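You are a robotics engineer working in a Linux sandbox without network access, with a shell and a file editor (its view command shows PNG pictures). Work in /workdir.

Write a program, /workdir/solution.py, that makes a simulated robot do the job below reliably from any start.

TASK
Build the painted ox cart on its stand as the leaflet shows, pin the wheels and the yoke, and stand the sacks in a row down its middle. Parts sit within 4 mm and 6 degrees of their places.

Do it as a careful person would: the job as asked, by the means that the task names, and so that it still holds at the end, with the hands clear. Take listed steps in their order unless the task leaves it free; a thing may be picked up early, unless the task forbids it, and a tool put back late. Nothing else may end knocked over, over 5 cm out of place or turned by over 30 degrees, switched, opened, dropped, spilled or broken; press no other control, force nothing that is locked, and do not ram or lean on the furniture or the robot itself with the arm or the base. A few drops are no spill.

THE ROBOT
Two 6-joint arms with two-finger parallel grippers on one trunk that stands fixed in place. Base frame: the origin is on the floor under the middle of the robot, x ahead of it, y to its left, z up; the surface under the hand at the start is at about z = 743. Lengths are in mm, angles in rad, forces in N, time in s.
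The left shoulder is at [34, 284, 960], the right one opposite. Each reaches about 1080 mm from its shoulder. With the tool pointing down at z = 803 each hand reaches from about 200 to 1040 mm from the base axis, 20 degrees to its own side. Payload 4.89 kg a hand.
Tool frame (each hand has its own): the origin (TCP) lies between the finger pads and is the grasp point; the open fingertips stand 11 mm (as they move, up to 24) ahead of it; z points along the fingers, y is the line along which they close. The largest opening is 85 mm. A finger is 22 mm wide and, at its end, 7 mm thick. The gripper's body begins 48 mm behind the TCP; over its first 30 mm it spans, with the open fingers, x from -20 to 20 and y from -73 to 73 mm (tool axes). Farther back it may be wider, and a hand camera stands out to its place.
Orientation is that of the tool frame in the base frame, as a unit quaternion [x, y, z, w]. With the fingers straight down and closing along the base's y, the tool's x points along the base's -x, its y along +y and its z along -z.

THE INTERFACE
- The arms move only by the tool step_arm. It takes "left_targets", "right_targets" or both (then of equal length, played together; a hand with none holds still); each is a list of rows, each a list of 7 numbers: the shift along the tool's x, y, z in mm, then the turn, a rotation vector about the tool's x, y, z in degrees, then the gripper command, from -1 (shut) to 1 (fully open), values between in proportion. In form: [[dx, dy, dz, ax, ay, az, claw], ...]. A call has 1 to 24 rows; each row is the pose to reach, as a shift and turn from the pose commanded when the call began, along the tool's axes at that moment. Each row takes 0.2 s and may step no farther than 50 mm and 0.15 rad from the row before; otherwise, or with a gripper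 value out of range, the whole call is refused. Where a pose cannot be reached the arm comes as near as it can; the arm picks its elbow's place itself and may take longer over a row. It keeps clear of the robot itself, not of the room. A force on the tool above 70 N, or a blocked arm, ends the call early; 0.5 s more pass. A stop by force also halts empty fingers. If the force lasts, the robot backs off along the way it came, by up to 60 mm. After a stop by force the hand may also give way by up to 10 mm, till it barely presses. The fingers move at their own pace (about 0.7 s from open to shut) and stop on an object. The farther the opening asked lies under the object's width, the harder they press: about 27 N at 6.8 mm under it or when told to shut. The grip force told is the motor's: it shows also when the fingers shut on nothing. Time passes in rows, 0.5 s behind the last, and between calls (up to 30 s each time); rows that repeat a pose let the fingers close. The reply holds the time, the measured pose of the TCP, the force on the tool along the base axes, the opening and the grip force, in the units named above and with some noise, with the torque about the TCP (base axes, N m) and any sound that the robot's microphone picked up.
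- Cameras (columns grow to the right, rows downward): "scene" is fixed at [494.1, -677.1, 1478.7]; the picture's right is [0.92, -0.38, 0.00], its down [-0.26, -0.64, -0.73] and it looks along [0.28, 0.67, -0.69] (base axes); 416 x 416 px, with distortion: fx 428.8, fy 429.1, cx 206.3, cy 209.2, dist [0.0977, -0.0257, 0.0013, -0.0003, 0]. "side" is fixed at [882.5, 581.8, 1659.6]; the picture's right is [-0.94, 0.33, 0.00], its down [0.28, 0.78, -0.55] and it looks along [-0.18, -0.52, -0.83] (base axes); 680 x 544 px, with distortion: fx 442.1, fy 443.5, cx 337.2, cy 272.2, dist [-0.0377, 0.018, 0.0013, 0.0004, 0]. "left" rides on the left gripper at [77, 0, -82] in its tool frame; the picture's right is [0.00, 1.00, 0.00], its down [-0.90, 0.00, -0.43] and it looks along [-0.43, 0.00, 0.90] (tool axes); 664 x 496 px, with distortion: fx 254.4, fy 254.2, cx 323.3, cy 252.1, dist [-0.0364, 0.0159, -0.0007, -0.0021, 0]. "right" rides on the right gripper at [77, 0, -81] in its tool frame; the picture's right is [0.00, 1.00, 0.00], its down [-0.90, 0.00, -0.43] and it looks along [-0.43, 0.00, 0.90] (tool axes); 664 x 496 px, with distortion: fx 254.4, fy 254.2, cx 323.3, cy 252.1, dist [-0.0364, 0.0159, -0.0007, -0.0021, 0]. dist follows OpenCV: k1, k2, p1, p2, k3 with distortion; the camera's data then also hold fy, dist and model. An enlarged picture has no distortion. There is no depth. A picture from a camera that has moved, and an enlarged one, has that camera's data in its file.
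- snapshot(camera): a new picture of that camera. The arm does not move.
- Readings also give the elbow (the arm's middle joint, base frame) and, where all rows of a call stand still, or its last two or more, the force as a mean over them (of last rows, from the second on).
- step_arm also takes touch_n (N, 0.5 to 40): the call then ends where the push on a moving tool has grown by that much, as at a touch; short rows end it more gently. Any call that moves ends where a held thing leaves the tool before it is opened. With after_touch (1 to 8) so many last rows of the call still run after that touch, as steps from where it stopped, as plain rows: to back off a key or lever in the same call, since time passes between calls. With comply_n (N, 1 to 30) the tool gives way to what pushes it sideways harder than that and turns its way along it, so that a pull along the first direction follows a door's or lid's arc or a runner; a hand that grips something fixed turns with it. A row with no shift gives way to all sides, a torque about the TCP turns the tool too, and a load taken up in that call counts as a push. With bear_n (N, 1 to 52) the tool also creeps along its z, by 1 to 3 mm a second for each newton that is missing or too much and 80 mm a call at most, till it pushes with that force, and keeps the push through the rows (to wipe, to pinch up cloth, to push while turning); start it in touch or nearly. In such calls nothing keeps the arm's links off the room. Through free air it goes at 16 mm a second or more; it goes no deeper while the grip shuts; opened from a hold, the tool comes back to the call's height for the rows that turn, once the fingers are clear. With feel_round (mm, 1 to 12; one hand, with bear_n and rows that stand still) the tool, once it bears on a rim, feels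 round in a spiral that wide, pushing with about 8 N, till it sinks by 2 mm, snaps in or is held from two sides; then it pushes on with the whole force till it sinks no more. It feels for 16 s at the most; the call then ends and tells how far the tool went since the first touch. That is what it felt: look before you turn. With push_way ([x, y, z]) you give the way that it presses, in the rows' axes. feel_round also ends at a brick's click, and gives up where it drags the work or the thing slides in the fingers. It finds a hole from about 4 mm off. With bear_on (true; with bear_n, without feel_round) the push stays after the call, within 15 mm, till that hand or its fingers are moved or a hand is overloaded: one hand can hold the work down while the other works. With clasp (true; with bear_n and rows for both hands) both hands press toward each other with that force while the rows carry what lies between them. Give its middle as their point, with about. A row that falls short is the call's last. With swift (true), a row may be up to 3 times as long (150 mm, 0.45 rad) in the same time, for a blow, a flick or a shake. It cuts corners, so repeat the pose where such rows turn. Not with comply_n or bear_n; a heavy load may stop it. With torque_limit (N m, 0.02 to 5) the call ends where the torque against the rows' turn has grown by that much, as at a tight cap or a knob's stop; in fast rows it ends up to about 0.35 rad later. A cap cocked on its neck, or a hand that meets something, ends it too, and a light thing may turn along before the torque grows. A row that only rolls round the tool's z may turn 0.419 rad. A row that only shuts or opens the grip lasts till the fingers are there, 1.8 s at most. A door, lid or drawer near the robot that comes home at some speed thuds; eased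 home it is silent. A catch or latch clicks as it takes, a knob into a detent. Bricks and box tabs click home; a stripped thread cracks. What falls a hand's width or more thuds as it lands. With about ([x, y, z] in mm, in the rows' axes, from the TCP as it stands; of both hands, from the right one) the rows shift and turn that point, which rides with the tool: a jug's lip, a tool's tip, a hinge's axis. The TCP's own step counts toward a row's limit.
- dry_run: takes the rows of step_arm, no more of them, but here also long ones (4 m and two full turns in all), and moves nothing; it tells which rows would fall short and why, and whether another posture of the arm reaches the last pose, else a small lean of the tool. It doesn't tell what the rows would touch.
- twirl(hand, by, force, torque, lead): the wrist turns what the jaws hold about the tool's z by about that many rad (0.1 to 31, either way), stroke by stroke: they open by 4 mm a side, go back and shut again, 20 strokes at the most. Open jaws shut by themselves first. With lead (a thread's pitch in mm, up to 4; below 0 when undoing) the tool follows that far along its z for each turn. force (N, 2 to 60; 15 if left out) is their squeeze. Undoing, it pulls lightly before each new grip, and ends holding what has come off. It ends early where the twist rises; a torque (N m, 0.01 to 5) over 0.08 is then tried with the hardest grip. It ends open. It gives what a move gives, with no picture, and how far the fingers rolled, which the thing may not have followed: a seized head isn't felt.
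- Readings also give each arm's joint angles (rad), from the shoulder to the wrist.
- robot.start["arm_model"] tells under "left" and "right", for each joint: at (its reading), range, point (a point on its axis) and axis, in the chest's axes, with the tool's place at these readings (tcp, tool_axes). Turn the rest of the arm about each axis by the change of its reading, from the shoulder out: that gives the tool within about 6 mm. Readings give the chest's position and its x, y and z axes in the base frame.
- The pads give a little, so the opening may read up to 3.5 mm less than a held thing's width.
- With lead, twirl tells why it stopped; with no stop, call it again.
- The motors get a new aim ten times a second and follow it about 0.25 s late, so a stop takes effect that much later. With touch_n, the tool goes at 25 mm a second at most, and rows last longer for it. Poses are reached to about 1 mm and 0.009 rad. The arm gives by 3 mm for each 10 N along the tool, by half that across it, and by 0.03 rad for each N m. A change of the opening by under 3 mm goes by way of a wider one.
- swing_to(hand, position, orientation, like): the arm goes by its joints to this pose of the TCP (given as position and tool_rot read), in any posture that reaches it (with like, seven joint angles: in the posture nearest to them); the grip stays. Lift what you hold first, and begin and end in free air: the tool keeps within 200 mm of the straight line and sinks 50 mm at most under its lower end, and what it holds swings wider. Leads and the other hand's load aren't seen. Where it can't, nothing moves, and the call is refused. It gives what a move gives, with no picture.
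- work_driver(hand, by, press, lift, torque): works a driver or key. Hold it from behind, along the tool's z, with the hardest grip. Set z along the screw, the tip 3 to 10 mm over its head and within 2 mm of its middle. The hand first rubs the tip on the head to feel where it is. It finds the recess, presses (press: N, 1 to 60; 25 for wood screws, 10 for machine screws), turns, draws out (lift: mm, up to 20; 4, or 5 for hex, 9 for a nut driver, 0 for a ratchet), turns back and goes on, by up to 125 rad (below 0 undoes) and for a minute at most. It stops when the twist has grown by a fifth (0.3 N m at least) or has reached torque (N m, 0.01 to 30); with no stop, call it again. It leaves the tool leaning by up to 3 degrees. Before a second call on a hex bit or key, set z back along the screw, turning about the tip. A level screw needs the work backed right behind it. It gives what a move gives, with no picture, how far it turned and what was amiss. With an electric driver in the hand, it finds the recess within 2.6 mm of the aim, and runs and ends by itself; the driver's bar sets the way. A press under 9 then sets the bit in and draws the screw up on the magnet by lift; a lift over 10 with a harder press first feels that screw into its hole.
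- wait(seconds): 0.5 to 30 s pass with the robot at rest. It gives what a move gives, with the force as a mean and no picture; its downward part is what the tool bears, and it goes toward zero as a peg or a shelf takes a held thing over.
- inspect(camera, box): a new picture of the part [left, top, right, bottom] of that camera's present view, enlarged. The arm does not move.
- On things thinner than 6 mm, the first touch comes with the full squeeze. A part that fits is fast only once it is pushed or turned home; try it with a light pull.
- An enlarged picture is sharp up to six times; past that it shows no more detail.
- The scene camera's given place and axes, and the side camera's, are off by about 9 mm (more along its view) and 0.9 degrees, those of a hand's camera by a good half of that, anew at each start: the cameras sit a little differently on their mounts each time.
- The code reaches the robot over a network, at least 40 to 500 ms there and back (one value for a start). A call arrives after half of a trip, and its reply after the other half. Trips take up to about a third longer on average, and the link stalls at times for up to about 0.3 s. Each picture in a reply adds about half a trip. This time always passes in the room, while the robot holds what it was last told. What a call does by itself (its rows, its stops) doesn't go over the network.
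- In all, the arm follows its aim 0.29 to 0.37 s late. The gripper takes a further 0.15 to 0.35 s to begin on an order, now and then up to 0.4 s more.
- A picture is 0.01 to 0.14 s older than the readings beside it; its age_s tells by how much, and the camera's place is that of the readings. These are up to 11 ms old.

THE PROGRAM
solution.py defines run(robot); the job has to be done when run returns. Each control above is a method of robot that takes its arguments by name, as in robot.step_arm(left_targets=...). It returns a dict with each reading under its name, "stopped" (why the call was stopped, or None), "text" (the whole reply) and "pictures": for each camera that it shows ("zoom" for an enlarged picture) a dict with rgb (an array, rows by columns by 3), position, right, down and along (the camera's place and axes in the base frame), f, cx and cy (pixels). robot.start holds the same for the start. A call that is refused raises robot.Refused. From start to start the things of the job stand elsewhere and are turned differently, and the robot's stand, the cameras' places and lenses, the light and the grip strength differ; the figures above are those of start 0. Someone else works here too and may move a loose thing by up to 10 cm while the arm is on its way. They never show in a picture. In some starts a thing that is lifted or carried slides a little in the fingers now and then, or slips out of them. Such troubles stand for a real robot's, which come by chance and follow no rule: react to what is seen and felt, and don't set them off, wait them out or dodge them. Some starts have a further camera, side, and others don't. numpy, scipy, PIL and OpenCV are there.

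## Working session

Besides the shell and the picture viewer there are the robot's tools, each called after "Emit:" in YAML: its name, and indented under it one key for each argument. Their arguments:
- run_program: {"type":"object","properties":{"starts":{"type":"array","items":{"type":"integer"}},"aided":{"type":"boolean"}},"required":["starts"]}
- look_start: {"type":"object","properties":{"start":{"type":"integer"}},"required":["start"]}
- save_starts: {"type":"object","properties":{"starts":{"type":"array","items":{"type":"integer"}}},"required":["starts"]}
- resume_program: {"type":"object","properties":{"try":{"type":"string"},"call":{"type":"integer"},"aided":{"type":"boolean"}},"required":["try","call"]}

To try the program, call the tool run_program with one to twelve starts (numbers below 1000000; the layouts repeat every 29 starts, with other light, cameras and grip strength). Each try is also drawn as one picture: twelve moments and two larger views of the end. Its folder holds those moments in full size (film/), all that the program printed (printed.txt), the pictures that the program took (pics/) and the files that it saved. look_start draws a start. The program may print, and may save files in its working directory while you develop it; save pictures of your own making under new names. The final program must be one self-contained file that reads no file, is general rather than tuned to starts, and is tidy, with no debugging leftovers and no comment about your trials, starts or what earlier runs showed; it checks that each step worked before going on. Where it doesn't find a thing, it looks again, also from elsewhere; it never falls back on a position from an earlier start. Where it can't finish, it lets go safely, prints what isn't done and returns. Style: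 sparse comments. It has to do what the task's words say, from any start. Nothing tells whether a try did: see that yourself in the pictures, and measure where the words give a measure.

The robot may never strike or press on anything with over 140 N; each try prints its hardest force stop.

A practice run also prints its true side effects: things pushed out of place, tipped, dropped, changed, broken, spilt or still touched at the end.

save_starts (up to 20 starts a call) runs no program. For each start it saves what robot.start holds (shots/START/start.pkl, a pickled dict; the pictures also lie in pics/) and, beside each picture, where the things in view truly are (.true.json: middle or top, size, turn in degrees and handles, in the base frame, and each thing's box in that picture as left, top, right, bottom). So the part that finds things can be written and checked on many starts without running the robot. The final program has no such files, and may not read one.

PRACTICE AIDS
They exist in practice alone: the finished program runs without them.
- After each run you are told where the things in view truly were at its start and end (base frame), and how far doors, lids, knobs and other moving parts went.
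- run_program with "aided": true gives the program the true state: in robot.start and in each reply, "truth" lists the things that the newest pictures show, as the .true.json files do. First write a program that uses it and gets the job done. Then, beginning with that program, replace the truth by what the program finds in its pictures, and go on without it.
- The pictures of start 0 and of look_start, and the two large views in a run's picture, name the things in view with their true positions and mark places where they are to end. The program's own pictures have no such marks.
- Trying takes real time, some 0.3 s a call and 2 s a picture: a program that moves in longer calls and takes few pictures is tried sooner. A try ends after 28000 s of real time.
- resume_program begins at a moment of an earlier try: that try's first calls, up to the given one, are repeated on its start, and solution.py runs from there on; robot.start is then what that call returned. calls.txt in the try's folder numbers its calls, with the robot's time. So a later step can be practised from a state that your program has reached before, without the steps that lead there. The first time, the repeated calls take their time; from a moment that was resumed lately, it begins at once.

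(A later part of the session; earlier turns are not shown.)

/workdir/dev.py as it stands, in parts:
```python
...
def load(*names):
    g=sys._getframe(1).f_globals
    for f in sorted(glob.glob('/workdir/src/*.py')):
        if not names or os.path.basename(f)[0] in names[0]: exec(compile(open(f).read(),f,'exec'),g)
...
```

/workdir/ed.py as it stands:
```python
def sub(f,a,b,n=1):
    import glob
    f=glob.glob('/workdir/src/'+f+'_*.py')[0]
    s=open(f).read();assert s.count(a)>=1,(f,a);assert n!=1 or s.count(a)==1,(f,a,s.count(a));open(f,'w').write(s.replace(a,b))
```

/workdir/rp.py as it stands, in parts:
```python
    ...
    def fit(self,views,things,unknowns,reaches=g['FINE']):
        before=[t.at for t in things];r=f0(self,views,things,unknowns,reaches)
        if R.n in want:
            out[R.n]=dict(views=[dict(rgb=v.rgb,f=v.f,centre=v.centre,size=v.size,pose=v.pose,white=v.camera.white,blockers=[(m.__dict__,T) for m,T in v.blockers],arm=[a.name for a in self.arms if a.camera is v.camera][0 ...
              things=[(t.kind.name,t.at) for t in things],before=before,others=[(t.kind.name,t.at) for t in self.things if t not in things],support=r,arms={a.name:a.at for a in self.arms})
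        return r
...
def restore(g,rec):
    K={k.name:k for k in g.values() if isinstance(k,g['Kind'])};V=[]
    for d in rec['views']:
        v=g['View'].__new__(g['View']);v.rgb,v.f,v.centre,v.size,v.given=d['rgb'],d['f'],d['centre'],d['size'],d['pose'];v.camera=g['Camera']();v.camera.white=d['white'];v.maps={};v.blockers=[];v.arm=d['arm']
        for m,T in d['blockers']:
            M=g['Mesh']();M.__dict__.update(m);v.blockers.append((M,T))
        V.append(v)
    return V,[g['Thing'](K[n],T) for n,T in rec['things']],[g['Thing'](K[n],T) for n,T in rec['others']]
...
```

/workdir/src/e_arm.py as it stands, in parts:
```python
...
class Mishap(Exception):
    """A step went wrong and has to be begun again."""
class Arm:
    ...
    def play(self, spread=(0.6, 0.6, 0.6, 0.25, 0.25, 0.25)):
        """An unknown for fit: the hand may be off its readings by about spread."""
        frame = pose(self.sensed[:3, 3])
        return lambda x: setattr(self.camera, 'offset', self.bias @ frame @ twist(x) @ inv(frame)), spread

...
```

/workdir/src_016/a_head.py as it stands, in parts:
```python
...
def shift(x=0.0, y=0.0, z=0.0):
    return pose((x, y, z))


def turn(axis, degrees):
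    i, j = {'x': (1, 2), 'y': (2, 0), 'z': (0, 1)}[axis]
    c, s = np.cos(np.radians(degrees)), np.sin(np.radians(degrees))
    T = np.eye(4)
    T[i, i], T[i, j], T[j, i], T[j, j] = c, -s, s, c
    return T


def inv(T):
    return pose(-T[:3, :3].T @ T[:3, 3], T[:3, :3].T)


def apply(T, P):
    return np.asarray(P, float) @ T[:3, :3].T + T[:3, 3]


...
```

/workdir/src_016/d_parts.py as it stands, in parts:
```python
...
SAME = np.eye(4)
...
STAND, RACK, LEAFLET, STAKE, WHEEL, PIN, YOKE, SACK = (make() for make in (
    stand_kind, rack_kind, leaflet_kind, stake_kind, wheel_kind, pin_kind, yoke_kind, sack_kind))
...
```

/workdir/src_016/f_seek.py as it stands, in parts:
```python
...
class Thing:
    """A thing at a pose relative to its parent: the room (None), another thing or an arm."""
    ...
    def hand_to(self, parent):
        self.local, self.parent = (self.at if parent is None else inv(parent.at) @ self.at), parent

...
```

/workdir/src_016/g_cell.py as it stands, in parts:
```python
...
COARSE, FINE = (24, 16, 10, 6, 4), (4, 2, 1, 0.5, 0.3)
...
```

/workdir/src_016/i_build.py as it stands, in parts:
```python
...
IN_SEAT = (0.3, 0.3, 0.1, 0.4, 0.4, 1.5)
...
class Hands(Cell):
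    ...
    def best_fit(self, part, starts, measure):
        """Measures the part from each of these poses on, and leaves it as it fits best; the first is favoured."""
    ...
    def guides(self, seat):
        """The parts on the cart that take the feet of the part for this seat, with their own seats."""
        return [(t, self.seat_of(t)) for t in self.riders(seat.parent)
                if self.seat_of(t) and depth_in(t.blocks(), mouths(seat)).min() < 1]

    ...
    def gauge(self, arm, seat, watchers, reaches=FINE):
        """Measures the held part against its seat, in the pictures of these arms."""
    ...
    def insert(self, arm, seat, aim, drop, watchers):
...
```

```bash
cd /workdir && cat src/g_cell.py
```

```text
# ---------------------------------------------------------------- looking round

COARSE, FINE = (24, 16, 10, 6, 4), (4, 2, 1, 0.5, 0.3)
SHOVED, SLIDING = (15, 15, 0.01, 0.01, 0.01, 5), (2, 2, 0.01, 0.01, 0.01, 0.5)
MOUNTING = (4, 4, 8, 0.6, 0.6, 0.6)


def tool_down(p, yaw=0.0, pitch=0.0):
    return pose(p) @ turn('z', yaw) @ turn('y', 180 - pitch)


def looking(eye, target, roll):
    """The tool's pose when its camera has the target in view, clear of the fingers."""
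    z = unit(target - eye)
    down = unit(UP - z * z[2])
    return pose(eye, np.c_[np.cross(down, z), down, z]) @ turn('z', roll) @ turn('x', -12) @ inv(NOMINAL_MOUNT)


def strain(q):
    """A cost for postures near full stretch or near a joint's end."""
    return 4 * max(0.75 - q[2], 0) + 3 * np.maximum(0.3 - np.minimum(q - JOINT_LOW, JOINT_HIGH - q), 0).sum()


class Cell:
    """The arms, the things on the table, and the means to see and get round them."""

    def __init__(self, robot):
        self.robot = robot
        self.arms = [Arm(robot, name) for name in HANDS]
        self.things, self.stand, self.seats = [], None, []
        self.chance, self.variety, self.missed = np.random.default_rng(0), 0.0, collections.Counter()
        self.unseen = [block(480, 1300, -900, 900, TABLE, TABLE + 160), block(960, 1300, -500, 500, TABLE, TABLE + 320)]

    def other(self, arm):
        return self.arms[arm is self.arms[0]]

    def free_arms(self):
        return [arm for arm in self.arms if not arm.held]

    def blocks(self, without=()):
        """The table and what is on it."""
        fixed = [t for t in self.things if t not in without and t.parent not in self.arms]
        return [TABLE_BLOCK, *(b for t in fixed for b in t.blocks())]

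    def room(self, arm=None, without=()):
        """What is in the way; with an arm given, the other arm too."""
        other = arm and self.other(arm)
        return Room(self.blocks(without) + self.unseen, other and padded(other.balls(other.q)))

    def way_to(self, arm, goal):
        """A clear way for the arm; the other one is sent off if that helps and it holds nothing."""
        stops, other = arm.route(self.room(arm), goal), self.other(arm)
        if stops is None and not other.held and self.park(other):
            stops = arm.route(self.room(arm), goal)
        return stops

    def go(self, arm, goal):
        stops = self.way_to(arm, goal)
        if stops is None:
            raise Mishap(f'no clear way for the {arm.name} arm')
        arm.follow(stops)
        if apart(arm.at, goal)[0] > 10:
            raise Mishap(f'the {arm.name} arm fell short')

    def park(self, arm):
        home = tool_down((690, 520 * arm.side, 1020) if arm.held else (520, 500 * arm.side, 1060), 0, 10)
        stops = apart(arm.at, home)[0] > 20 and arm.route(self.room(arm), home)
        if stops:
            arm.follow(stops)
        return bool(stops)

    def make_way(self, arm, poses):
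        """Sends the other arm off if it is near where this one is to work."""
        other, room = self.other(arm), self.room(arm)
        if any(room.gaps(arm.balls(q))[-1] < 20 for q in map(arm.joints, poses) if q is not None):
            if not (self.park(other) or self.park(arm) and self.park(other)):
                raise Mishap(f'the {other.name} arm is in the way')

    def look(self, arm, P=None, margin=12.0):
        """A picture from the arm's camera, enlarged to the points P."""
        if P is None:
            picture = self.robot.snapshot(camera=arm.name)['pictures'][arm.name]
        else:
            lens = self.robot.start['pictures'][arm.name]
            size = np.array(lens['rgb'].shape[1::-1])
            local = apply(inv(arm.at @ NOMINAL_MOUNT @ arm.camera.error), P)
            depth = np.maximum(local[:, 2:], 30)
            uv = lens['f'] * local[:, :2] / depth + (lens['cx'], lens['cy'])
            pad = lens['f'] * margin / depth
            low, high = np.clip((uv - pad).min(0), 0, size), np.clip((uv + pad).max(0), 0, size)
            extent = size * np.clip(((high - low) / size).max(), 1 / 6, 1)
            corner = np.clip((low + high - extent) / 2, 0, size - extent)
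            box = [int(k) for k in (*corner, *(corner + extent))]
            picture = self.robot.inspect(camera=arm.name, box=box)['pictures']['zoom']
        view = View(picture, arm.camera)
        view.blockers = [solid for each in self.arms for solid in each.solids()]
        return view

    def viewpoints(self, arm, P, without=(), across=(), beside=None, ranges=(230, 310), steep=0):
        """Tool poses (cost, pose) that show the points P well and from another side than the eyes across."""
        centre, q_now, other = P.mean(0), arm.q, self.other(arm)
        options = []
        for azimuth, height, far in itertools.product(range(0, 360, 20), (20, 35, 50, 65, 80), ranges):
            ray = (turn('z', azimuth) @ turn('y', -height))[:3, 0]
            cost = far / 150 + sum(4 * (ray @ unit(eye - centre)) ** 2 for eye in across) + (not across) * (80 - height) / 30
            cost += max(steep - height, 0) / 8 + self.variety * self.chance.random()
            for roll in (0, 90, 180, 270):
                T = looking(centre + far * ray, centre, roll)
                q = arm.joints(T)
                if q is not None:
                    options.append((cost + strain(q) + 0.15 * np.abs(q - q_now).sum(), tuple(centre + far * ray), T))
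        room = self.room(arm if other.held else None)
        solids = [(t.kind.mesh, t.at) for t in self.things if t not in without]
        if beside is not None:
            room.balls = np.concatenate([padded(other.balls(other.joints(T, 1.0))) for T in beside])
            solids += other.solids()
        hidden = functools.lru_cache(None)(lambda eye: 1 - in_sight(np.array(eye), P, solids).mean())
        best = []
        for cost, eye, T in sorted(options, key=by_cost):
            if len(best) >= 4 and cost > best[3][0]:
                break
            balls = arm.balls(arm.joints(T))
            if lowest(balls) > HEADROOM and room.clearance(balls) > 22:
                best = sorted(best + [(cost + 9 * hidden(eye), T)], key=by_cost)
        return best[:4]

    def view_from(self, arms, P, **wishes):
        """Takes one of the arms to where it sees the points P; gives that arm, or None."""
        options = [(cost, arm, T) for arm in arms for cost, T in self.viewpoints(arm, P, **wishes)]
        for _, arm, T in sorted(options, key=by_cost):
            stops = self.way_to(arm, T)
            if stops:
                arm.follow(stops)
                return arm
        return None

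    def views_of(self, P, count=2, margin=12.0, without=(), ranges=(230, 310), steep=35, earlier=()):
        """So many more pictures of the points P, from different sides."""
        views = list(earlier)
        for _ in range(count):
            arm = self.view_from(self.free_arms(), P, without=without, across=[v.pose[:3, 3] for v in views], ranges=ranges, steep=steep)
            if arm:
                if not in_sight((arm.at @ NOMINAL_MOUNT)[:3, 3], P, self.other(arm).solids()).all():
                    self.park(self.other(arm))
                views.append(self.look(arm, P, margin))
        return views

    def sweep(self, again=0):
        """Pictures of the whole table; each further sweep takes them from other places."""
        views = []
        dx, dy = ((0, 0), (-60, -70), (40, 80))[again % 3]
        for arm in self.free_arms():
            self.park(self.other(arm))
            for x, y, yaw, pitch in ((640, 130, 0, 10), (790, 130, -150, -5), (800, 330, -90, 0), (620, 450, 0, 10)):
                T = tool_down((x + dx, (y + dy) * arm.side, 1050), yaw * arm.side, pitch)
                stops = arm.route(self.room(arm), T)
                if stops:
                    arm.follow(stops)
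                    views.append(self.look(arm))
        return views

    def fit(self, views, things, unknowns, reaches=FINE):
        return fit(views, things, unknowns, [t for t in self.things if t not in things], reaches)

    def riders(self, thing):
        return [t for t in self.things if t.parent is thing]

    def balance(self, views):
        """Takes each camera's colour cast from the grey of the table."""
        grid = fill([block(560, 950, -500, 500, TABLE, TABLE)], 12)
        for arm in self.arms:
            rgb = np.concatenate([sample(v.rgb, v.project(grid)[None])[0][v.sees(grid)] for v in views if v.camera is arm.camera])
            rgb = rgb[rgb.mean(1) > 40]
            rgb /= rgb.mean(1, keepdims=True)
            white = np.ones(3)
            for within in (0.25, 0.12, 0.06, 0.04):
                white = np.median(rgb[np.abs(rgb - white).max(1) < within], 0)
            arm.camera.white = white.astype(np.float32)

    def find_large(self, views, members, places):
        """The last of the members, with the others on it, at the best of the places; or None."""
        tried = []
        for _, T in places[:5]:
            thing = Thing(members[-1][0], T)
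            group = [thing] + [Thing(k, local, thing) for k, local in members[:-1]]
            mounts = [slack(arm.camera, 'error', MOUNTING) for arm in self.arms if self.unseen]
            tried.append((np.mean(self.fit(views, group, [thing.play(SHOVED), *mounts], COARSE)), group))
            for undo, _ in mounts:
                undo(np.zeros(6))
        note('large', sorted(t[0] for t in tried))  #dev
        support, group = max(tried, key=by_cost, default=(0, None))
        return group if support > 0.42 else None

    def find_leaflet(self, views):
        poses = np.array([shift(x, y, TABLE) @ turn('z', yaw) for x in range(860, 1160, 10)
                          for y in range(-360, 361, 12) for yaw in range(-15, 16, 3)])
        scores = Evidence(views, self.things).contrast(LEAFLET, poses)
        tried = []
        for _ in range(6):
            leaflet = Thing(LEAFLET, poses[scores.argmax()])
            scores[np.abs(poses[:, :2, 3] - leaflet.at[:2, 3]).max(1) < 30] = -np.inf
            tried.append((self.fit(views, [leaflet], [leaflet.play(SHOVED)], COARSE[1:])[0], leaflet))
        note('leaflet', [(t[0], t[1].at[:2, 3]) for t in tried])  #dev
        support, leaflet = max(tried, key=by_cost)
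        return [leaflet] if support > 0.4 else []

    def find_furniture(self, views):
        """Finds the stand and the racks, from them how the cameras sit on the hands, and then the leaflet."""
        self.things = []
        for arm in self.arms:
            arm.camera.error = arm.camera.offset = arm.bias = SAME
        for members, y0, y1, height in (([(STAND, SAME)], -400, 400, 110), (rack_load(1) + [(RACK, SAME)], 0, 660, 55),
                                        (rack_load(-1) + [(RACK, SAME)], -660, 0, 55)):
            low, high = (WORK_LOW[0], y0, TABLE + height - 20), (WORK_HIGH[0], y1, TABLE + height + 20)
            group = self.find_large(views, members, Evidence(views, self.things).places(members, low, high))
            if group is None:
                return False
            self.things += group
        self.stand = self.things[0]
        unknowns = [t.play((6, 6, 0.2, 0.02, 0.02, 2) if t.parent is None else (0.6, 0.6, 0.2, 0.3, 0.3, 0.5)) for t in self.things]
        unknowns += [slack(arm.camera, 'error', MOUNTING) for arm in self.arms]
        unknowns.append(slack(self.arms[1].camera, 'offset', (1, 1, 1, 0.02, 0.02, 0.02)))
        support = self.fit(views, self.things, unknowns, (14, 10, 6, 4, 2, 1.5))
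        note('furniture', support, [untwist(arm.camera.error) for arm in self.arms])  #dev
        self.arms[1].bias = self.arms[1].camera.offset
        sure = min(s for s, t in zip(support, self.things) if t.parent is None) > 0.55
        self.things += self.find_leaflet(views)
        return sure and self.things[-1].kind is LEAFLET

    def levels(self, p):
        """Heights of the flat tops at or beside a point."""
        tops = {TABLE}
        for thing in self.things:
            for T, half, _ in thing.blocks() if thing.kind in (STAND, RACK) else ():
                if half[:2].min() > 30 and np.all(np.abs(apply(inv(T), p)[:2]) < half[:2] + 8):
                    tops.add(T[2, 3] + half[2])
        return tops

    def judge(self, kind, T, flat, traces):
        """Fits a part from the pose T on; gives how good the match is, and the part."""
        part = Thing(kind, T)
        spread = (4, 4, 0.6, 0.8, 0.8, 8) if flat else (4, 4, 4, 8, 8, 8)
        support, = self.fit([traces.views[k] for k in traces.chosen], [part], [part.play(spread)], (6, 4, 2.5, 1.5, 1, 0.7))
        match = traces.score(part.at[None])[0]
        gap = depth_in(self.blocks(), apply(part.at, kind.mesh.edges[:, 0])).min()
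        amiss = max(gap - 2.5, 0) + max(-gap - 2, 0) * (not any(kind.apart(home.at, part.at)[0] < 8 for home in self.homes(kind)))
        note('  judge', flat, support, match, amiss, apply(part.at, kind.mesh.middle), part.at[:3, 2]) if VERBOSE else 0  #dev
        quality = support + 0.7 * match + 0.06 * bool(flat) - min(0.03 * amiss, 0.3)
        return quality * np.clip(match / 0.12, 0, 1) * min(support / 0.4, 1), part

    def homes(self, kind):
        """The slots and seats that are made for this kind."""
        racks = [t for t in self.things if t.kind is RACK]
        slots = [Thing(k, T, rack) for rack, side in zip(racks, (1, -1)) for k, T in rack_load(side) + PIN_HOLES]
        return [home for home in slots + self.seats if home.kind is kind]

    def search(self, kind, views, low, high, count=1, least=0.55, guess=None):
        """Up to count parts of a kind, not yet known, with their centres in the box; the likeliest first."""
        everything, solid, found = Traces(views, self.things, kind), self.blocks(), []
        seeds = [p for p in peaks(everything.level, kind, low, high, 30) if -10 < depth_in(solid, p[None])[0] < kind.radius + 10]
        for seed in seeds[:count + 3] + ([guess.centre] if guess else []):
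            if any(np.linalg.norm(seed - part.centre) < kind.radius / 2 for _, part in found):
                continue
            traces = everything.best_views(seed)
            guesses = [t.at for t in [guess, *self.homes(kind)] if t and np.linalg.norm(t.centre - seed) < kind.radius]
            options = traces.poses_near(seed, solid, self.levels(seed), guesses)
            tried = [self.judge(kind, T, flat, traces) for score, T, flat in options if score > max(0.08, 0.7 * options[0][0])]
            tried += [self.judge(kind, T, False, traces) for T in guesses]
            quality, part = min(tried, key=by_gain, default=(0, None))
            if quality > 0.3:
                tried += [self.judge(kind, part.at @ twin, False, traces) for twin in kind.twins]
                quality, part = min(tried, key=by_gain)
            note('seed', kind.name, seed, sorted([t[0] for t in tried])[::-1][:4])  #dev
            if quality > least:
                part.local = kind.squared(part.local)
                found.append((quality, part))
        parts = []
        for _, part in sorted(found, key=by_gain):
            if all(depth_in(p.blocks(), apply(part.at, kind.body)).min() > -1 for p in parts):
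                parts.append(part)
        return parts[:count]

    def survey(self):
        views = []
        for again in range(3):
            views += self.sweep(again)
            self.balance(views)
            if self.stand is None or self.unseen:
                if not self.find_furniture(views):
                    continue
                self.unseen = []
            for kind, count in 2 * ((YOKE, 1), (SACK, 3), (PIN, 3)):
                missing = count - sum(t.kind is kind for t in self.things)
                if missing:
                    self.things += self.search(kind, views, WORK_LOW, WORK_HIGH, missing)
            if sum(t.kind in (YOKE, SACK, PIN) for t in self.things) == 7:
                return
```

```bash
cd /workdir && cat src/h_plan.py; cat devlog.py; cat ed.py
```

```text
# ---------------------------------------------------------------- choosing grasps

BACK, STAGE, HOVER, RISE = 65.0, 30.0, 3.5, 30.0
GAPS = (6.0, 3.5, 2.0)
SET_DOWN, HAND_OVER, AIMLESS = 5.0, 10.0, 45.0
Stance = collections.namedtuple('Stance', 'cost spin gap drop')
Plan = collections.namedtuple('Plan', 'cost arm grasp take direct aside', defaults=[0 * UP])
Meeting = collections.namedtuple('Meeting', 'cost place grasp stance')
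Step = collections.namedtuple('Step', 'cost seat meeting')
NO_STANCE = Stance(np.inf, SAME, 0, 0)
NO_PLAN = Plan(np.inf, None, None, NO_STANCE, False)
NO_MEETING = Meeting(np.inf, None, None, NO_STANCE)
NO_STEP = Step(np.inf, None, None)


def way_out(seat):
    """The way in which a part leaves its seat, and how far it goes till it is free."""
    if seat.parent is None:
        return UP, 0.0
    if seat.parent.kind is STAND:
        return seat.at[:3, 2], seat.kind.travel
    return UP, max(0.0, -apply(seat.local, seat.kind.mesh.tris)[..., 2].min())


def approach(T):
    return [T @ shift(z=-d) for d in (0, 12, 30, BACK)]


def passage(arm, room, poses, width, limit):
    """The cost of tight gaps and awkward postures at these tool poses; endless if over the limit."""
    cost = 0.0
    for T in poses:
        q = arm.joints(T)
        gap = 0 if q is None else room.clearance(arm.balls(q, width, NO_LOAD))
        cost += np.inf if gap < 0.2 else 1 / (gap + 0.5) + strain(q) / 8
        if cost >= limit:
            return np.inf
    return cost


def best_stance(arm, room, hold, width, seat, drops=(0,)):
    """How best to have the tool at hold, in the frame of a part that is at seat, and to get there and away."""
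    out, travel = way_out(seat)
    hover = out * (travel + HOVER)
    options = []
    for spin, drop in itertools.product(seat.kind.same, drops):
        T = moved(seat.at, out * drop) @ spin @ hold
        q = arm.joints(T) if T[2, 2] < 0.2 and abs(T[2, 1]) < 0.93 else None
        if q is not None:
            options.append((strain(q) + 4 * abs(T[2, 1]) + drop / 3 + 0.1 * abs(q[5]), spin, drop, T))
    best, fitting = NO_STANCE, 0
    for cost, spin, drop, T in sorted(options, key=by_cost):
        if cost >= best.cost or fitting >= 4:
            break
        way = [moved(T, k * (hover - out * drop)) for k in (0, 0.5, 1)]
        cost += passage(arm, room, way + [arm.raised(way[-1], RISE)], width, best.cost - cost)
        fitting += np.isfinite(best.cost) and np.isfinite(cost)
        for gap in GAPS:
            total = cost + (GAPS[0] - gap) / 3
            if total < best.cost:
                total += passage(arm, room, approach(T), width + 2 * gap, best.cost - total)
                best = min(best, Stance(total, spin, gap, drop), key=by_cost)
    return best


def hands_gap(giving, giving_span, taking, taking_span):
    """The least gap between two hands while one comes to a part and the other leaves it."""
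    a, b = (hand_balls(round(span + 2 * GAPS[0])) for span in (giving_span, taking_span))
    gap = np.inf
    for A, B in [(giving, T) for T in approach(taking)] + [(T, taking) for T in approach(giving)[1:]]:
        gap = min(gap, gap_between(carry(A, a), carry(B, b)))
        if gap < 0:
            break
    return gap


class Planner:
    """Plans the moves of one part while nothing else moves."""

    def __init__(self, cell, part):
        self.cell, self.part, self.kind = cell, part, part.kind
        self.room = cell.room(without=[part])
        self.take, self.put, self.move, self.meeting = map(functools.lru_cache(None), (self.take, self.put, self.move, self.meeting))

    def slides(self, shifts):
        """Whether the part gets no nearer to anything than it is, when so shifted."""
        skin = carry(self.part.at, np.insert(self.kind.skin[0], 3, 0, axis=1))
        tight = min(self.room.clearance(skin), 0.5) - 1
        return all(self.room.clearance(carry(pose(d), skin)) > tight for d in shifts)

    def covered(self):
        return self.part.parent is None and not self.slides(np.outer(np.arange(5, 61, 8), UP))

    def take(self, arm, grasp, lie):
        stance = NO_STANCE if lie is self.part and self.covered else best_stance(arm, self.room, grasp.T, grasp.span, lie)
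        return stance._replace(cost=stance.cost + 4 * self.cell.missed[arm, grasp])

    def put(self, arm, grasp, seat):
        if seat.parent and not grasp.mounts:
            return NO_STANCE
        return best_stance(arm, self.room, grasp.settled, grasp.span, seat, self.kind.drops if seat.parent else (0,))

    def move(self, lie, seat):
        """The best way to take the part from where it lies to a seat in one grasp."""
        best = NO_PLAN
        for grasp, arm in itertools.product(self.kind.grasps, self.cell.arms):
            if grasp.cost < best.cost and grasp.mounts:
                take = self.take(arm, grasp, lie)
                if grasp.cost + take.cost < best.cost:
                    best = min(best, Plan(grasp.cost + take.cost + self.put(arm, grasp, seat).cost, arm, grasp, take, True), key=by_cost)
        return best

    def places(self):
        """Points on the table with room for the part, the roomiest first."""
        things = [t for t in self.cell.things if t is not self.part]
        edge = max(t.at[0, 3] for t in things if t.kind is LEAFLET)
        P = fill([block(edge - 420, edge - 160, -560, 560, TABLE, TABLE)], 20)
        free = depth_in([b for t in things for b in t.blocks()], P + 14 * UP) - self.kind.radius
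        rank = np.where(free > 6, np.minimum(free, 70) - 0.08 * np.abs(P[:, 1]) - 0.4 * np.maximum(650 - P[:, 0], 0), -np.inf)
        places = []
        while len(places) < 8 and np.isfinite(rank.max()):
            places.append(P[rank.argmax()])
            rank[np.linalg.norm(P - places[-1], axis=1) < 90] = -np.inf
        return places

    def spots(self):
        """The ways to lay the part on those places."""
        spots = []
        for p, rest, yaw in itertools.product(self.places, self.kind.rests, turns(8)):
            spots.append(Thing(self.kind, moved(yaw @ rest, p - apply(yaw @ rest, self.kind.mesh.middle) * (1, 1, 0))))
        return spots

    def set_down(self, arm, grasp, seat, limit):
        """The best spot for the held part, from which it can go on to the seat."""
        best = Step(limit, None, None)
        if limit > SET_DOWN + 4:
            spots = sorted(((SET_DOWN + self.put(arm, grasp, spot).cost + self.cell.variety * self.cell.chance.random(), spot)
                            for spot in self.spots), key=by_cost)
            for cost, spot in spots[:24]:
                if cost + 3 < best.cost:
                    best = min(best, Step(cost + min(self.move(spot, seat).cost, AIMLESS), spot, None), key=by_cost)
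        return best

    def meeting_place(self, giver, giving, taking, spans):
        """The best (cost, pose) of the part in the air for the two tool poses in its frame."""
        a, b = giving[:3, 2], taking[:3, 2]
        y = unit(b - a) * giver.side
        z = unit(np.cross(np.cross(y, -a - b + 0.01 * giving[:3, 0]), y))
        frame = inv(pose((giving + taking)[:3, 3] / 2, np.c_[np.cross(y, z), y, z]))
        arms, options = (giver, self.cell.other(giver)), []
        for pitch, yaw, roll in itertools.product((0, -40, -80, 40, 90, -130, 180), (0, 35, -35), (0, 25, -25)):
            for k, (p, height) in enumerate(itertools.product(self.places[:3], (170, 260))):
                place = pose(p + height * UP) @ turn('z', yaw) @ turn('x', roll) @ turn('y', pitch) @ frame
                qs = [arm.joints(place @ T) for arm, T in zip(arms, (giving, taking))]
                if all(q is not None for q in qs):
                    options.append((sum(map(strain, qs)) + 0.15 * k + (abs(pitch) + abs(yaw) + abs(roll)) / 100, place, qs))
        for cost, place, qs in sorted(options, key=by_cost)[:25]:
            balls = [arm.balls(q, span, NO_LOAD) for arm, q, span in zip(arms, qs, spans)]
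            q = arms[1].joints(place @ taking @ shift(z=-BACK - STAGE))
            if q is None or gap_between(padded(arms[1].balls(q, spans[1] + 12)), padded(giver.balls(qs[0], spans[0], NO_LOAD))) < 22:
                continue
            if min(gap_between(padded(a)[:Arm.LINK_BALLS], padded(b)) for a, b in (balls, balls[::-1])) > 24:
                tight = sum(passage(arm, self.room, approach(place @ T), span, 1) for arm, T, span in zip(arms, (giving, taking), spans))
                if np.isfinite(tight) and min(map(self.room.clearance, balls)) > 20:
                    return cost + tight, place
        return np.inf, None

    def meeting(self, giver, given, grasp):
        """How the other hand can take the part over with this grasp."""
        options = []
        for spin in self.kind.same[::3 if self.kind.round else 1]:
            taking = spin @ grasp.T
            if angle(given.settled[:3, 2], taking[:3, 2]) > 55:
                gap = hands_gap(given.settled, given.span, taking, grasp.span)
                if gap > 4:
                    options.append((12 / min(gap, 20), spin, taking))
        for tight, spin, taking in sorted(options, key=by_cost)[:2]:
            cost, place = self.meeting_place(giver, given.settled, taking, (given.span, grasp.span))
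            if place is not None:
                return Meeting(tight + cost, place, grasp, Stance(0, spin, GAPS[0], 0))
        return NO_MEETING

    def onward(self, arm, grasp, seat, limit=np.inf, passes=2, mount=True):
        """The best next step with the held part: into the seat, onto the table or into the other hand."""
        best = Step(limit, None, None)
        if mount:
            best = min(best, Step(grasp.cost + 2 * self.put(arm, grasp, seat).cost, seat, None), key=by_cost)
        best = min(best, self.set_down(arm, grasp, seat, best.cost), key=by_cost)
        taker = self.cell.other(arm)
        for left, other in itertools.product(range(passes), self.kind.grasps):
            cost = HAND_OVER + other.cost
            if other.mounts and cost + left * HAND_OVER + 3 < best.cost:
                cost += 2 * self.put(taker, other, seat).cost + other.cost if left == 0 else 0
                meeting = self.meeting(arm, grasp, other) if cost < best.cost else NO_MEETING
                cost += meeting.cost
                if left and cost < best.cost:
                    cost += self.onward(taker, other, seat, best.cost - cost, left).cost
                best = min(best, Step(cost, None, meeting), key=by_cost)
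        return best if best.cost < limit else NO_STEP

    def detour(self, seat, limit):
        """The best first grasp for a way to the seat on which the part is grasped anew."""
        takes = sorted(((grasp.cost + self.take(arm, grasp, self.part).cost + self.cell.variety * self.cell.chance.random(), arm, grasp)
                        for grasp, arm in itertools.product(self.kind.grasps, self.cell.arms)), key=by_cost)
        best = NO_PLAN._replace(cost=limit)
        for passes, (cost, arm, grasp) in itertools.product((0, 1, 2), takes[:14]):
            if cost + passes * (HAND_OVER + 5) < best.cost:
                step = self.onward(arm, grasp, seat, best.cost - cost, passes, mount=False)
                best = min(best, Plan(cost + step.cost, arm, grasp, self.take(arm, grasp, self.part), False), key=by_cost)
        return best

    def pinches(self):
        """Grasps (cost, grasp, gap) drawn at random all over the part, for which the hand has room."""
        kind, at, chance = self.kind, self.part.at, self.cell.chance
        room = [b for b in self.cell.blocks(without=[self.part]) if depth_in([b], self.part.centre[None])[0] < 200 + kind.radius]
        drawn = collections.defaultdict(list)
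        for _ in range(9000):
            (frame, width), spin = (each[chance.integers(len(each))] for each in (kind.waists, kind.same))
            tilt, depth, across = chance.uniform((-180, 2, -9), (180, 13, 9))
            grasp, gap = Grasp(spin @ frame, tilt, width, depth, across), chance.choice((1.5, 3, 5))
            T = at @ grasp.T
            if T[2, 2] < 0 and abs(T[2, 1]) < 0.93:
                grasp.cost = 8 + 2 * abs(T[2, 1]) + 6 / depth + 2 / gap + np.linalg.norm(T[:3, 3] - self.part.centre) / 40
                grasp.mounts = False
                drawn[round(width + 2 * gap)].append((grasp, gap, T))
        options = []
        for opening, group in drawn.items():
            for balls, blocks in itertools.product((hand_balls(opening)[::7], hand_balls(opening)), (room, self.part.blocks())):
                poses = np.reshape([T for *_, T in group], (-1, 4, 4))
                P = balls[:, :3] @ poses[:, :3, :3].swapaxes(1, 2) + poses[:, None, :3, 3]
                gaps = depth_in(blocks, P.reshape(-1, 3)).reshape(-1, len(balls)) - balls[:, 3]
                group = list(itertools.compress(group, gaps.min(1) > 0.3))
            options += [(grasp.cost, grasp, gap) for grasp, gap, _ in group]
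        return sorted(options, key=by_cost)

    def way_aside(self, arm, grip, width):
        """How far the hand has to draw the part aside before it can lift it, or None."""
        back = unit(-grip[:3, 2] * (1, 1, 0))
        for far, side in [(0, 0), *itertools.product((30, 60, 100, 140), (0, 35, -35, 70, -70))]:
            way = far * turn('z', side)[:3, :3] @ back
            shifts = [*(np.linspace(0, way, far // 10 + 1) + HOVER * UP), *(way + np.outer(np.arange(10, 61, 10), UP))]
            if self.slides(shifts) and np.isfinite(passage(arm, self.room, [moved(grip, d) for d in shifts], width, 20)):
                return way
        return None

    def rescue(self):
        """A rough grasp on a part that lies awkwardly, good enough to bring it into the open."""
        options = []
        for (cost, grasp, gap), arm in itertools.product(self.pinches()[:150], self.cell.arms):
            cost += passage(arm, self.room, approach(self.part.at @ grasp.T), grasp.width + 2 * gap, 5)
            options.append(Plan(cost, arm, grasp, Stance(0, SAME, gap, 0), False))
        for plan in sorted((plan for plan in options if np.isfinite(plan.cost)), key=by_cost)[:25]:
            way = self.way_aside(plan.arm, self.part.at @ plan.grasp.T, plan.grasp.width)
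            if way is not None:
                return plan._replace(aside=way)
        return NO_PLAN

    def touches(self):
        """Poses (cost, arm, pose) in which the shut fingertips rest on top of the part."""
        blocks, tips = self.part.blocks(), hand_balls(0)
        P = self.cell.chance.permutation(fill(blocks, 8, 5))[:14]
        for _ in range(60):
            P = P + 1.5 * UP * (depth_in(blocks, P) < 0)[:, None]
        options = []
        for p, (tilt, azimuths), roll in itertools.product(P, ((0, 1), (30, 8), (55, 8), (70, 8)), turns(4)):
            for yaw, arm in itertools.product(turns(azimuths), self.cell.arms):
                T = pose(p) @ yaw @ turn('y', 180 - tilt) @ roll @ shift(z=-finger_reach(0))
                T = moved(T, (p[2] - lowest(carry(T, tips))) * UP)
                cost = passage(arm, self.room, [T] + approach(moved(T, 8 * UP))[2:], 0, 1.0)
                if np.isfinite(cost) and Room(blocks).clearance(carry(moved(T, 8 * UP), tips)) > 2:
                    options.append((cost + tilt / 60 + np.linalg.norm(p - self.part.centre) / 40, arm, T))
        return sorted(options, key=by_cost)

    def dragging(self):
        """The arm, its pose and the way to draw the part into the open, or None."""
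        skin = apply(self.part.at, self.kind.skin[0])
        walls = [b for b in self.cell.blocks(without=[self.part]) if fill([b], 1e4)[:, 2].max() > skin[:, 2].min() + 4]
        ways = []
        for yaw, far in itertools.product(turns(24), (30, 60, 100, 150, 210)):
            way = far * yaw[:3, 0]
            end = self.part.centre + way
            if (skin + way)[:, 0].min() > WORK_LOW[0] + 20 and self.slides(np.linspace(0, way, far // 8 + 1)[1:]):
                free = min(depth_in(walls, skin + way).min(), 30) + self.room.clearance(chain(end + 70 * UP, end + 170 * UP, 50, 20)) / 2
                ways.append((0.05 * far + 0.2 * max(np.hypot(*end[:2]) - 820, 0) - free + 2 * self.cell.variety * self.cell.chance.random(), way))
        for (_, way), (_, arm, T) in itertools.product(sorted(ways, key=by_cost)[:20], self.touches()[:60]):
            poses = [moved(T, d) for d in np.linspace(way, 0, int(np.linalg.norm(way) / 20) + 1)] + approach(moved(T, way + 8 * UP))[2:]
            if np.isfinite(passage(arm, self.room, poses, 0, 0.4 * len(poses))):
                return arm, T, way
        return None


def share_out(planners, seats):
    """The planner of that part for the first seat which leaves the easiest parts for the other seats."""
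    cost = lambda order: sum(min(planner.move(planner.part, seat).cost, 40 - k) for k, (planner, seat) in enumerate(zip(order, seats)))
    return min(itertools.permutations(planners, min(len(planners), len(seats))), key=cost)[0]


import pickle as _pk,time as _time
_T0=_time.time()
_LOG=[None]
def _fmt(x):
    if isinstance(x,(float,np.floating)): return f'{x:.2f}'.rstrip('0').rstrip('.') if abs(x)<30 else f'{x:.0f}'
    if isinstance(x,(list,tuple,np.ndarray)): return '['+' '.join(map(_fmt,x))+']'
    return str(x)
def note(*a):
    L=_LOG[0];line=f'{L.n} {L.t:.0f}s '+' '.join(map(_fmt,a))
    if L.notes: L.notes.write(line+'\n');L.notes.flush()
    else: print(line)
class _Log:
    def __init__(s,robot):
        s.r=robot;s.Refused=robot.Refused;s.start=robot.start;s.k=0;s.truth={};s.f=open('replies00.pkl','wb');s.notes=open('notes.txt','w');s.put('start',{},robot.start);s.n=0;s.t=0
    def put(s,name,kw,r):
        r=dict(r);r['pictures']={k:{a:(cv2.imencode('.png',b)[1] if a=='rgb' else b) for a,b in p.items()} for k,p in (r.get('pictures') or {}).items()}
        _pk.dump((name,kw,r),s.f);s.f.flush()
        if s.f.tell()>20e6: s.f.close();s.k+=1;s.f=open(f'replies{s.k:02d}.pkl','wb')
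    def __getattr__(s,name):
        def call(**kw):
            if s.t>2300: note('TIME CAP');print('TIME CAP');raise SystemExit
            r=getattr(s.r,name)(**kw);s.n+=1;s.t=r.get('time',s.t);s.put(name,kw,r)
            if r.get('pictures') and r.get('truth'):
                new=r['truth']['things'] if isinstance(r['truth'],dict) else r['truth'];s.truth={k:t for k,t in s.truth.items() if k[0]>s.n-16};s.truth.update({(s.n,i):t for i,t in enumerate(new)})
            if r.get('stopped') and 'as much as was asked' not in r['stopped']: note('STOP',r['stopped'])
            return r
        return call
_run=run
def run(robot):
    _LOG[0]=_Log(robot)
    try: _run(_LOG[0])
    except SystemExit: pass
    note('END real',int(_time.time()-_T0),'cpu',int(_time.process_time()))
_search=Cell.search
_NAMES={'stake':'stake','gate':'gate','side':'cart side','wheel':'wheel','pin':'pin','yoke':'yoke','sack':'sack'}
def _s(self,kind,views,low,high,count=1,least=.55,guess=None):
    L=_LOG[0];r=_search(self,kind,views,low,high,count,least,guess)
    if L.notes and L.n>60:
        tr=[t for t in L.truth.values() if _NAMES[kind.name] in t['name']]
        D=dict(kind=kind.name,low=low,high=high,count=count,least=least,guess=guess and guess.at,found=[t.at for t in r],truth=tr,seats=[(s.kind.name,s.local) for s in self.seats],
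          things=[(t.kind.name,t.at,t.parent in self.arms) for t in self.things],
          views=[dict(rgb=cv2.imencode('.png',v.rgb.astype(np.uint8))[1],f=v.f,centre=v.centre,size=v.size,pose=v.pose,white=v.camera.white,blockers=[(m.__dict__,T) for m,T in v.blockers],arm=[a.name for a in self.arms if a.camera is v.camera][0]) for v in views])
        _pk.dump(D,open(f'search_{L.n:04d}.pkl','wb'))
        for t in r[:1]:
            if tr:
                c=apply(t.at,kind.mesh.middle);b=min(tr,key=lambda u:np.linalg.norm(u['centre']-c));note('  truth',b['centre'],b['yaw'],b['tilt'],'off',c-b['centre'],'tilt',angle(t.at[:3,2],UP))
    return r
Cell.search=_s
def sub(f,a,b,n=1):
    import glob
    f=glob.glob('/workdir/src/'+f+'_*.py')[0]
    s=open(f).read();assert s.count(a)>=1,(f,a);assert n!=1 or s.count(a)==1,(f,a,s.count(a));open(f,'w').write(s.replace(a,b))
```

```bash
cd /workdir && cat > /tmp/e1.py <<'EOF'
import sys; sys.path.insert(0,'/workdir')
from ed import sub
sub('e','4.7, 2.84, 2.98','4.7, 2.68, 2.98')
sub('e',"f'the {self.name} arm is hindered by the other'","f'the {self.name} arm is hindered'")
sub('i','IN_HAND = (3, 0.8, 3, 1.2, 5, 1.2)','IN_HAND = (3, 1.5, 3, 1.2, 5, 1.2)')
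sub('i','''def best_fit(self, part, starts, measure):''','''def best_fit(self, part, starts, measure, favour=0.04):''')
sub('i','support + 0.04 * (k == 0)','support + favour * (k == 0)')
sub('i','[part.play(IN_SEAT)], FINE[1:])[0])','[part.play(IN_SEAT)], FINE[1:])[0], 0.1)')
sub('i','''        starts = [pads @ shift(x, 0, z) @ turn('y', a) @ inv(pads) @ arm.hold for (x, z), a in slid]
''','''        starts = [pads @ shift(x, 0, z) @ turn('y', a) @ inv(pads) @ arm.hold for (x, z), a in slid]
        starts += [shift(y=y) @ arm.hold for y in (-2.5, 2.5)]
''')
sub('i','''        lever, end = 2 * np.abs(part.kind.feet[:, 0]).max(), drop or -1.2
''','''        lever, end, push = np.ptp(part.kind.feet[:, 0]), drop or -1.2, 8 if part.kind is WHEEL else 4
''')
sub('i','''            probe = SAME
            if attempt in (0, 1, 5):
                self.gauge(arm, seat, watchers)
            else:
                x, a, b = self.chance.normal(size=3) * (0.35 + 0.05 * attempt)
                probe = shift(x, (a + b) / 2 if lever else a) @ turn('z', np.degrees((a - b) / lever) if lever else 0)
''','''            if attempt in (0, 1, 5):
                self.gauge(arm, seat, watchers)
            x, a, b = self.chance.normal(size=3) * (0.25 + 0.06 * attempt) * (attempt > 0)
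            probe = shift(x, (a + b) / 2) @ turn('z', np.degrees((a - b) / lever)) if lever > 30 else shift(x, a)
''')
sub('i','for h in heights], comply_n=30, touch_n=4)','for h in heights], comply_n=30, touch_n=push)')
sub('i','2, touch_n=4, comply_n=2 if touched else 30)','2, touch_n=min(push, 7), comply_n=2 if touched else 30)')
sub('i','''        raise Mishap(f'the {part.kind.name} does not go in')''','''        self.doubts += [guide for guide, _ in self.guides(seat)]
        raise Mishap(f'the {part.kind.name} does not go in')''')
EOF
python3 /tmp/e1.py; ls runs | tail -14; grep -n "not seen\|in hand" runs/016_*13/notes.txt | grep -v gauge | head; cat rp.py
```

```text
015_start6
015_start9
016_start0
016_start1
016_start13
016_start14
016_start15
016_start16
016_start17
016_start18
016_start19
016_start5
016_start6
016_start9
89:215 470s in hand 22 0.75 [0.16 0.53 -0.53 -0.39 -0.22 -0.26]
97:240 517s in hand 22 0.65 [0.19 0.45 0.29 0.53 -0.22 0.37]
105:262 564s in hand 21 0.68 [1.16 -0.6 -0.44 -0.39 0.08 0.19]
118:303 636s in hand 21 0.69 [-0.21 0.41 0.59 -0.01 -0.41 -0.06]
120:306 639s in hand 21 0.69 [-0.06 0.46 0.74 0.05 -0.31 -0.14]
128:329 691s in hand 21 0.41 [-4.86 -0.04 -1.17 0.29 -1.95 -0.18]
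132:334 697s in hand 21 0.71 [-0.03 1.26 0.58 -0.47 -0.41 -0.16]
157:407 898s in hand 21 0.75 [-0.99 -0.55 2.25 0.55 -0.02 -0.24]
159:411 906s in hand 20 0.62 [-0.13 0.08 2.97 0.29 -0.61 -0.77]
167:436 952s in hand 23 0.6 [1.49 1.96 0.33 -0.37 -0.29 -0.33]
"""rp.py RUN calls... : replay a run with its own solution.py; pickle the last fit made at each given call number -> /tmp/fits.pkl, draw -> /tmp/a.png"""
from dev import *; import cv2,copy
def replay(D,want,src=None,stop=None):
    code=open(src or D+'/solution.py').read();code=code[:code.index('import pickle as _pk')];g={'__name__':'sol'};exec(compile(code,'sol','exec'),g)
    R=Replay(D,stop or max(want)+1);out={};g['note']=lambda *a:None;g['print']=lambda *a:None;f0=g['Cell'].fit
    def fit(self,views,things,unknowns,reaches=g['FINE']):
        before=[t.at for t in things];r=f0(self,views,things,unknowns,reaches)
        if R.n in want:
            out[R.n]=dict(views=[dict(rgb=v.rgb,f=v.f,centre=v.centre,size=v.size,pose=v.pose,white=v.camera.white,blockers=[(m.__dict__,T) for m,T in v.blockers],arm=[a.name for a in self.arms if a.camera is v.camera][0]) for v in views],
              things=[(t.kind.name,t.at) for t in things],before=before,others=[(t.kind.name,t.at) for t in self.things if t not in things],support=r,arms={a.name:a.at for a in self.arms})
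        return r
    g['Cell'].fit=fit
    try: g['run'](R)
    except Replay.End as e: print(e,R.n)
    return out
def restore(g,rec):
    K={k.name:k for k in g.values() if isinstance(k,g['Kind'])};V=[]
    for d in rec['views']:
        v=g['View'].__new__(g['View']);v.rgb,v.f,v.centre,v.size,v.given=d['rgb'],d['f'],d['centre'],d['size'],d['pose'];v.camera=g['Camera']();v.camera.white=d['white'];v.maps={};v.blockers=[];v.arm=d['arm']
        for m,T in d['blockers']:
            M=g['Mesh']();M.__dict__.update(m);v.blockers.append((M,T))
        V.append(v)
    return V,[g['Thing'](K[n],T) for n,T in rec['things']],[g['Thing'](K[n],T) for n,T in rec['others']]
def show(g,V,things,others,name=''):
    return [draw(g,v,[(t.kind.mesh,t.at) for t in things],f'{name} {v.arm}',[(t.kind.mesh,t.at) for t in others]) for v in V]
if __name__=='__main__':
    D=sys.argv[1];want=list(map(int,sys.argv[2:]));out=replay(D,want);pickle.dump(out,open('/tmp/fits.pkl','wb'));load();I=[]
    for n in out: I+=show(globals(),*restore(globals(),out[n]),str(n));print(n,np.round(out[n]['support'],2))
    sheet(I,2 if len(I) in(2,4) else 3,scale=1 if len(I)<5 else .8)
```

```bash
cd /workdir && sed -n 122,136p runs/016_start13/notes.txt; timeout 500 ./py rp.py runs/016_start13 329 334
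```

```text
311 649s insert 0 off [0.34 -0.13 -0.13 0.1 0.11 0.1] short 11 True then [0.61 -1.05 -0.03 0.1 0.11 0.1] [1.9 -0.1 -0.1]
312 651s push 0.1 False [0.2 -4 -2.5]
316 655s confirm [0.69 0.84] [1.25 0.13 0.28 0.02 0.21 0]
316 655s == pin left 6.77 True [652 -205 750] -> [807 106 843] z [0.03 -0.71 -0.7] 6 6
319 665s sight pin 0.88 [0.01 -0.65 0.2 -0.27 0.02 0]
322 672s grip 12.2 [-0.17 0.86 0.42 -0.25 -0.07 0.34] [-0.16 0.02 0.05]
329 691s in hand 21 0.41 [-4.86 -0.04 -1.17 0.29 -1.95 -0.18]
329 691s gauge 2 [0.21 0.74] in hand [0.16 0.39 0.13 0.05 1.28 -0.05] holder [-0.03 -0.62 0.04]
329 691s mishap
330 694s onward left 2 7.62 [807 105 843] None
334 697s in hand 21 0.71 [-0.03 1.26 0.58 -0.47 -0.41 -0.16]
334 697s gauge 2 [0.63 0.76] in hand [0.52 2.03 1.23 -0.2 -0.91 0.2] holder [0.12 -0.25 0.04]
338 704s gauge 2 [0.68 0.72] in hand [0.86 1.87 0.4 -0.07 -1.32 0.07] holder [-0.21 0.28 -0.08]
341 706s gauge 2 [0.71 0.7] in hand [1.03 1.97 0.28 0.01 -0.68 -0] holder [0.44 -0.06 0.08]
346 714s insert 0 off [0.08 0.36 0.59 0.1 0.31 0.1] short 5.79 False then [-0.02 0.25 -0.1 0.1 0.31 0.1] [0 0 -0.3]
end of log 335
329 [0.21 0.74]
334 [0.63 0.76]
```

View /tmp/a.png

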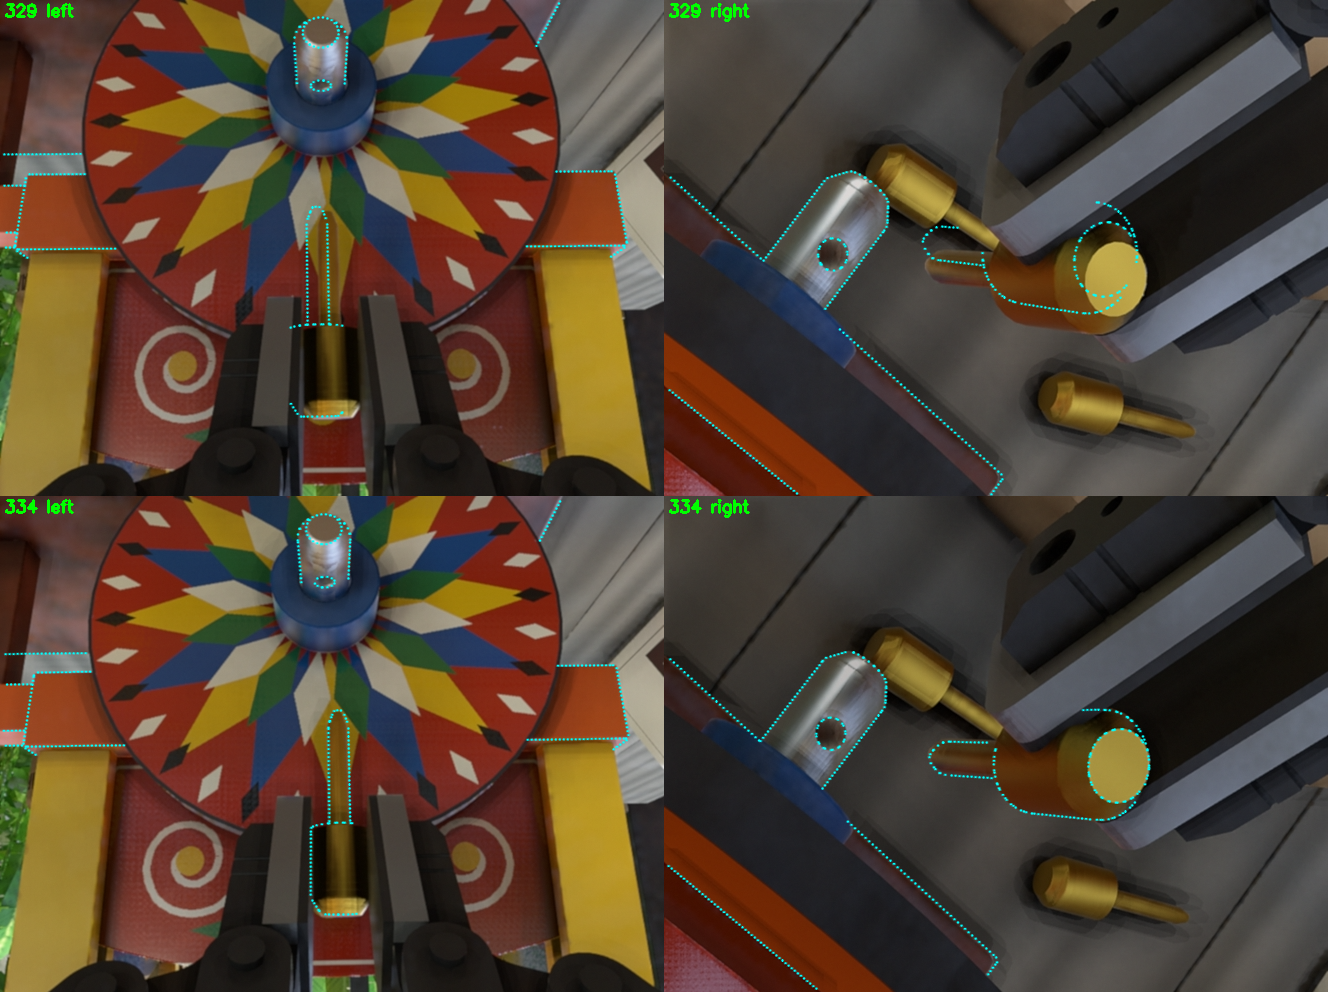

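```bash
cd /workdir && cat > /tmp/t1.py <<'EOF'
from rp import *
load();g=globals()
import dev
out=pickle.load(open('/tmp/fits.pkl','rb'))
for n in out:
    V,things,others=restore(g,out[n]);pin,stand=things[:2]
    hand=Thing(PIN,out[n]['arms']['left']);pin.hand_to(hand);base=pin.local
    base=base.copy();print('local y',apply(base,PIN.centre))
    base[1,3]-=apply(base,PIN.centre)[1]
    for sy in (0.8,1.5,2.5):
      for y0 in (0,2.5,-2.5):
        pin.local=shift(y=y0)@base
        for v in V: v.camera.offset=np.eye(4)
        s=fit(V,[pin],[pin.play((3,sy,3,1.2,5,1.2),np.array([0,0,8.]))],[stand]+others,(7,*FINE))
        print(n,sy,y0,np.round(s,2),np.round(apply(pin.local,PIN.centre),2))
EOF
./py /tmp/t1.py
```

```text
local y [-7.2   0.37 20.91]
329 0.8 0 [0.19] [-7.21  0.27 20.9 ]
329 0.8 2.5 [0.65] [-7.76  2.91 21.61]
329 0.8 -2.5 [0.18] [-6.14 -2.36 19.76]
329 1.5 0 [0.71] [-8.4   2.52 21.36]
329 1.5 2.5 [0.64] [-7.73  2.94 21.62]
329 1.5 -2.5 [0.31] [-6.1  -1.26 19.93]
329 2.5 0 [0.65] [-7.76  2.92 21.61]
329 2.5 2.5 [0.65] [-7.73  2.95 21.63]
329 2.5 -2.5 [0.69] [-8.26  2.59 21.42]
local y [-7.63  2.07 21.71]
334 0.8 0 [0.62] [-8.44  1.54 21.27]
334 0.8 2.5 [0.65] [-7.53  2.14 21.75]
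334 0.8 -2.5 [0.26] [-7.49 -2.2  21.56]
334 1.5 0 [0.64] [-7.62  2.07 21.72]
334 1.5 2.5 [0.64] [-7.54  2.13 21.75]
334 1.5 -2.5 [0.26] [-7.06 -1.07 21.23]
334 2.5 0 [0.65] [-7.57  2.11 21.74]
334 2.5 2.5 [0.64] [-7.54  2.13 21.75]
334 2.5 -2.5 [0.64] [-7.6   2.08 21.73]
```

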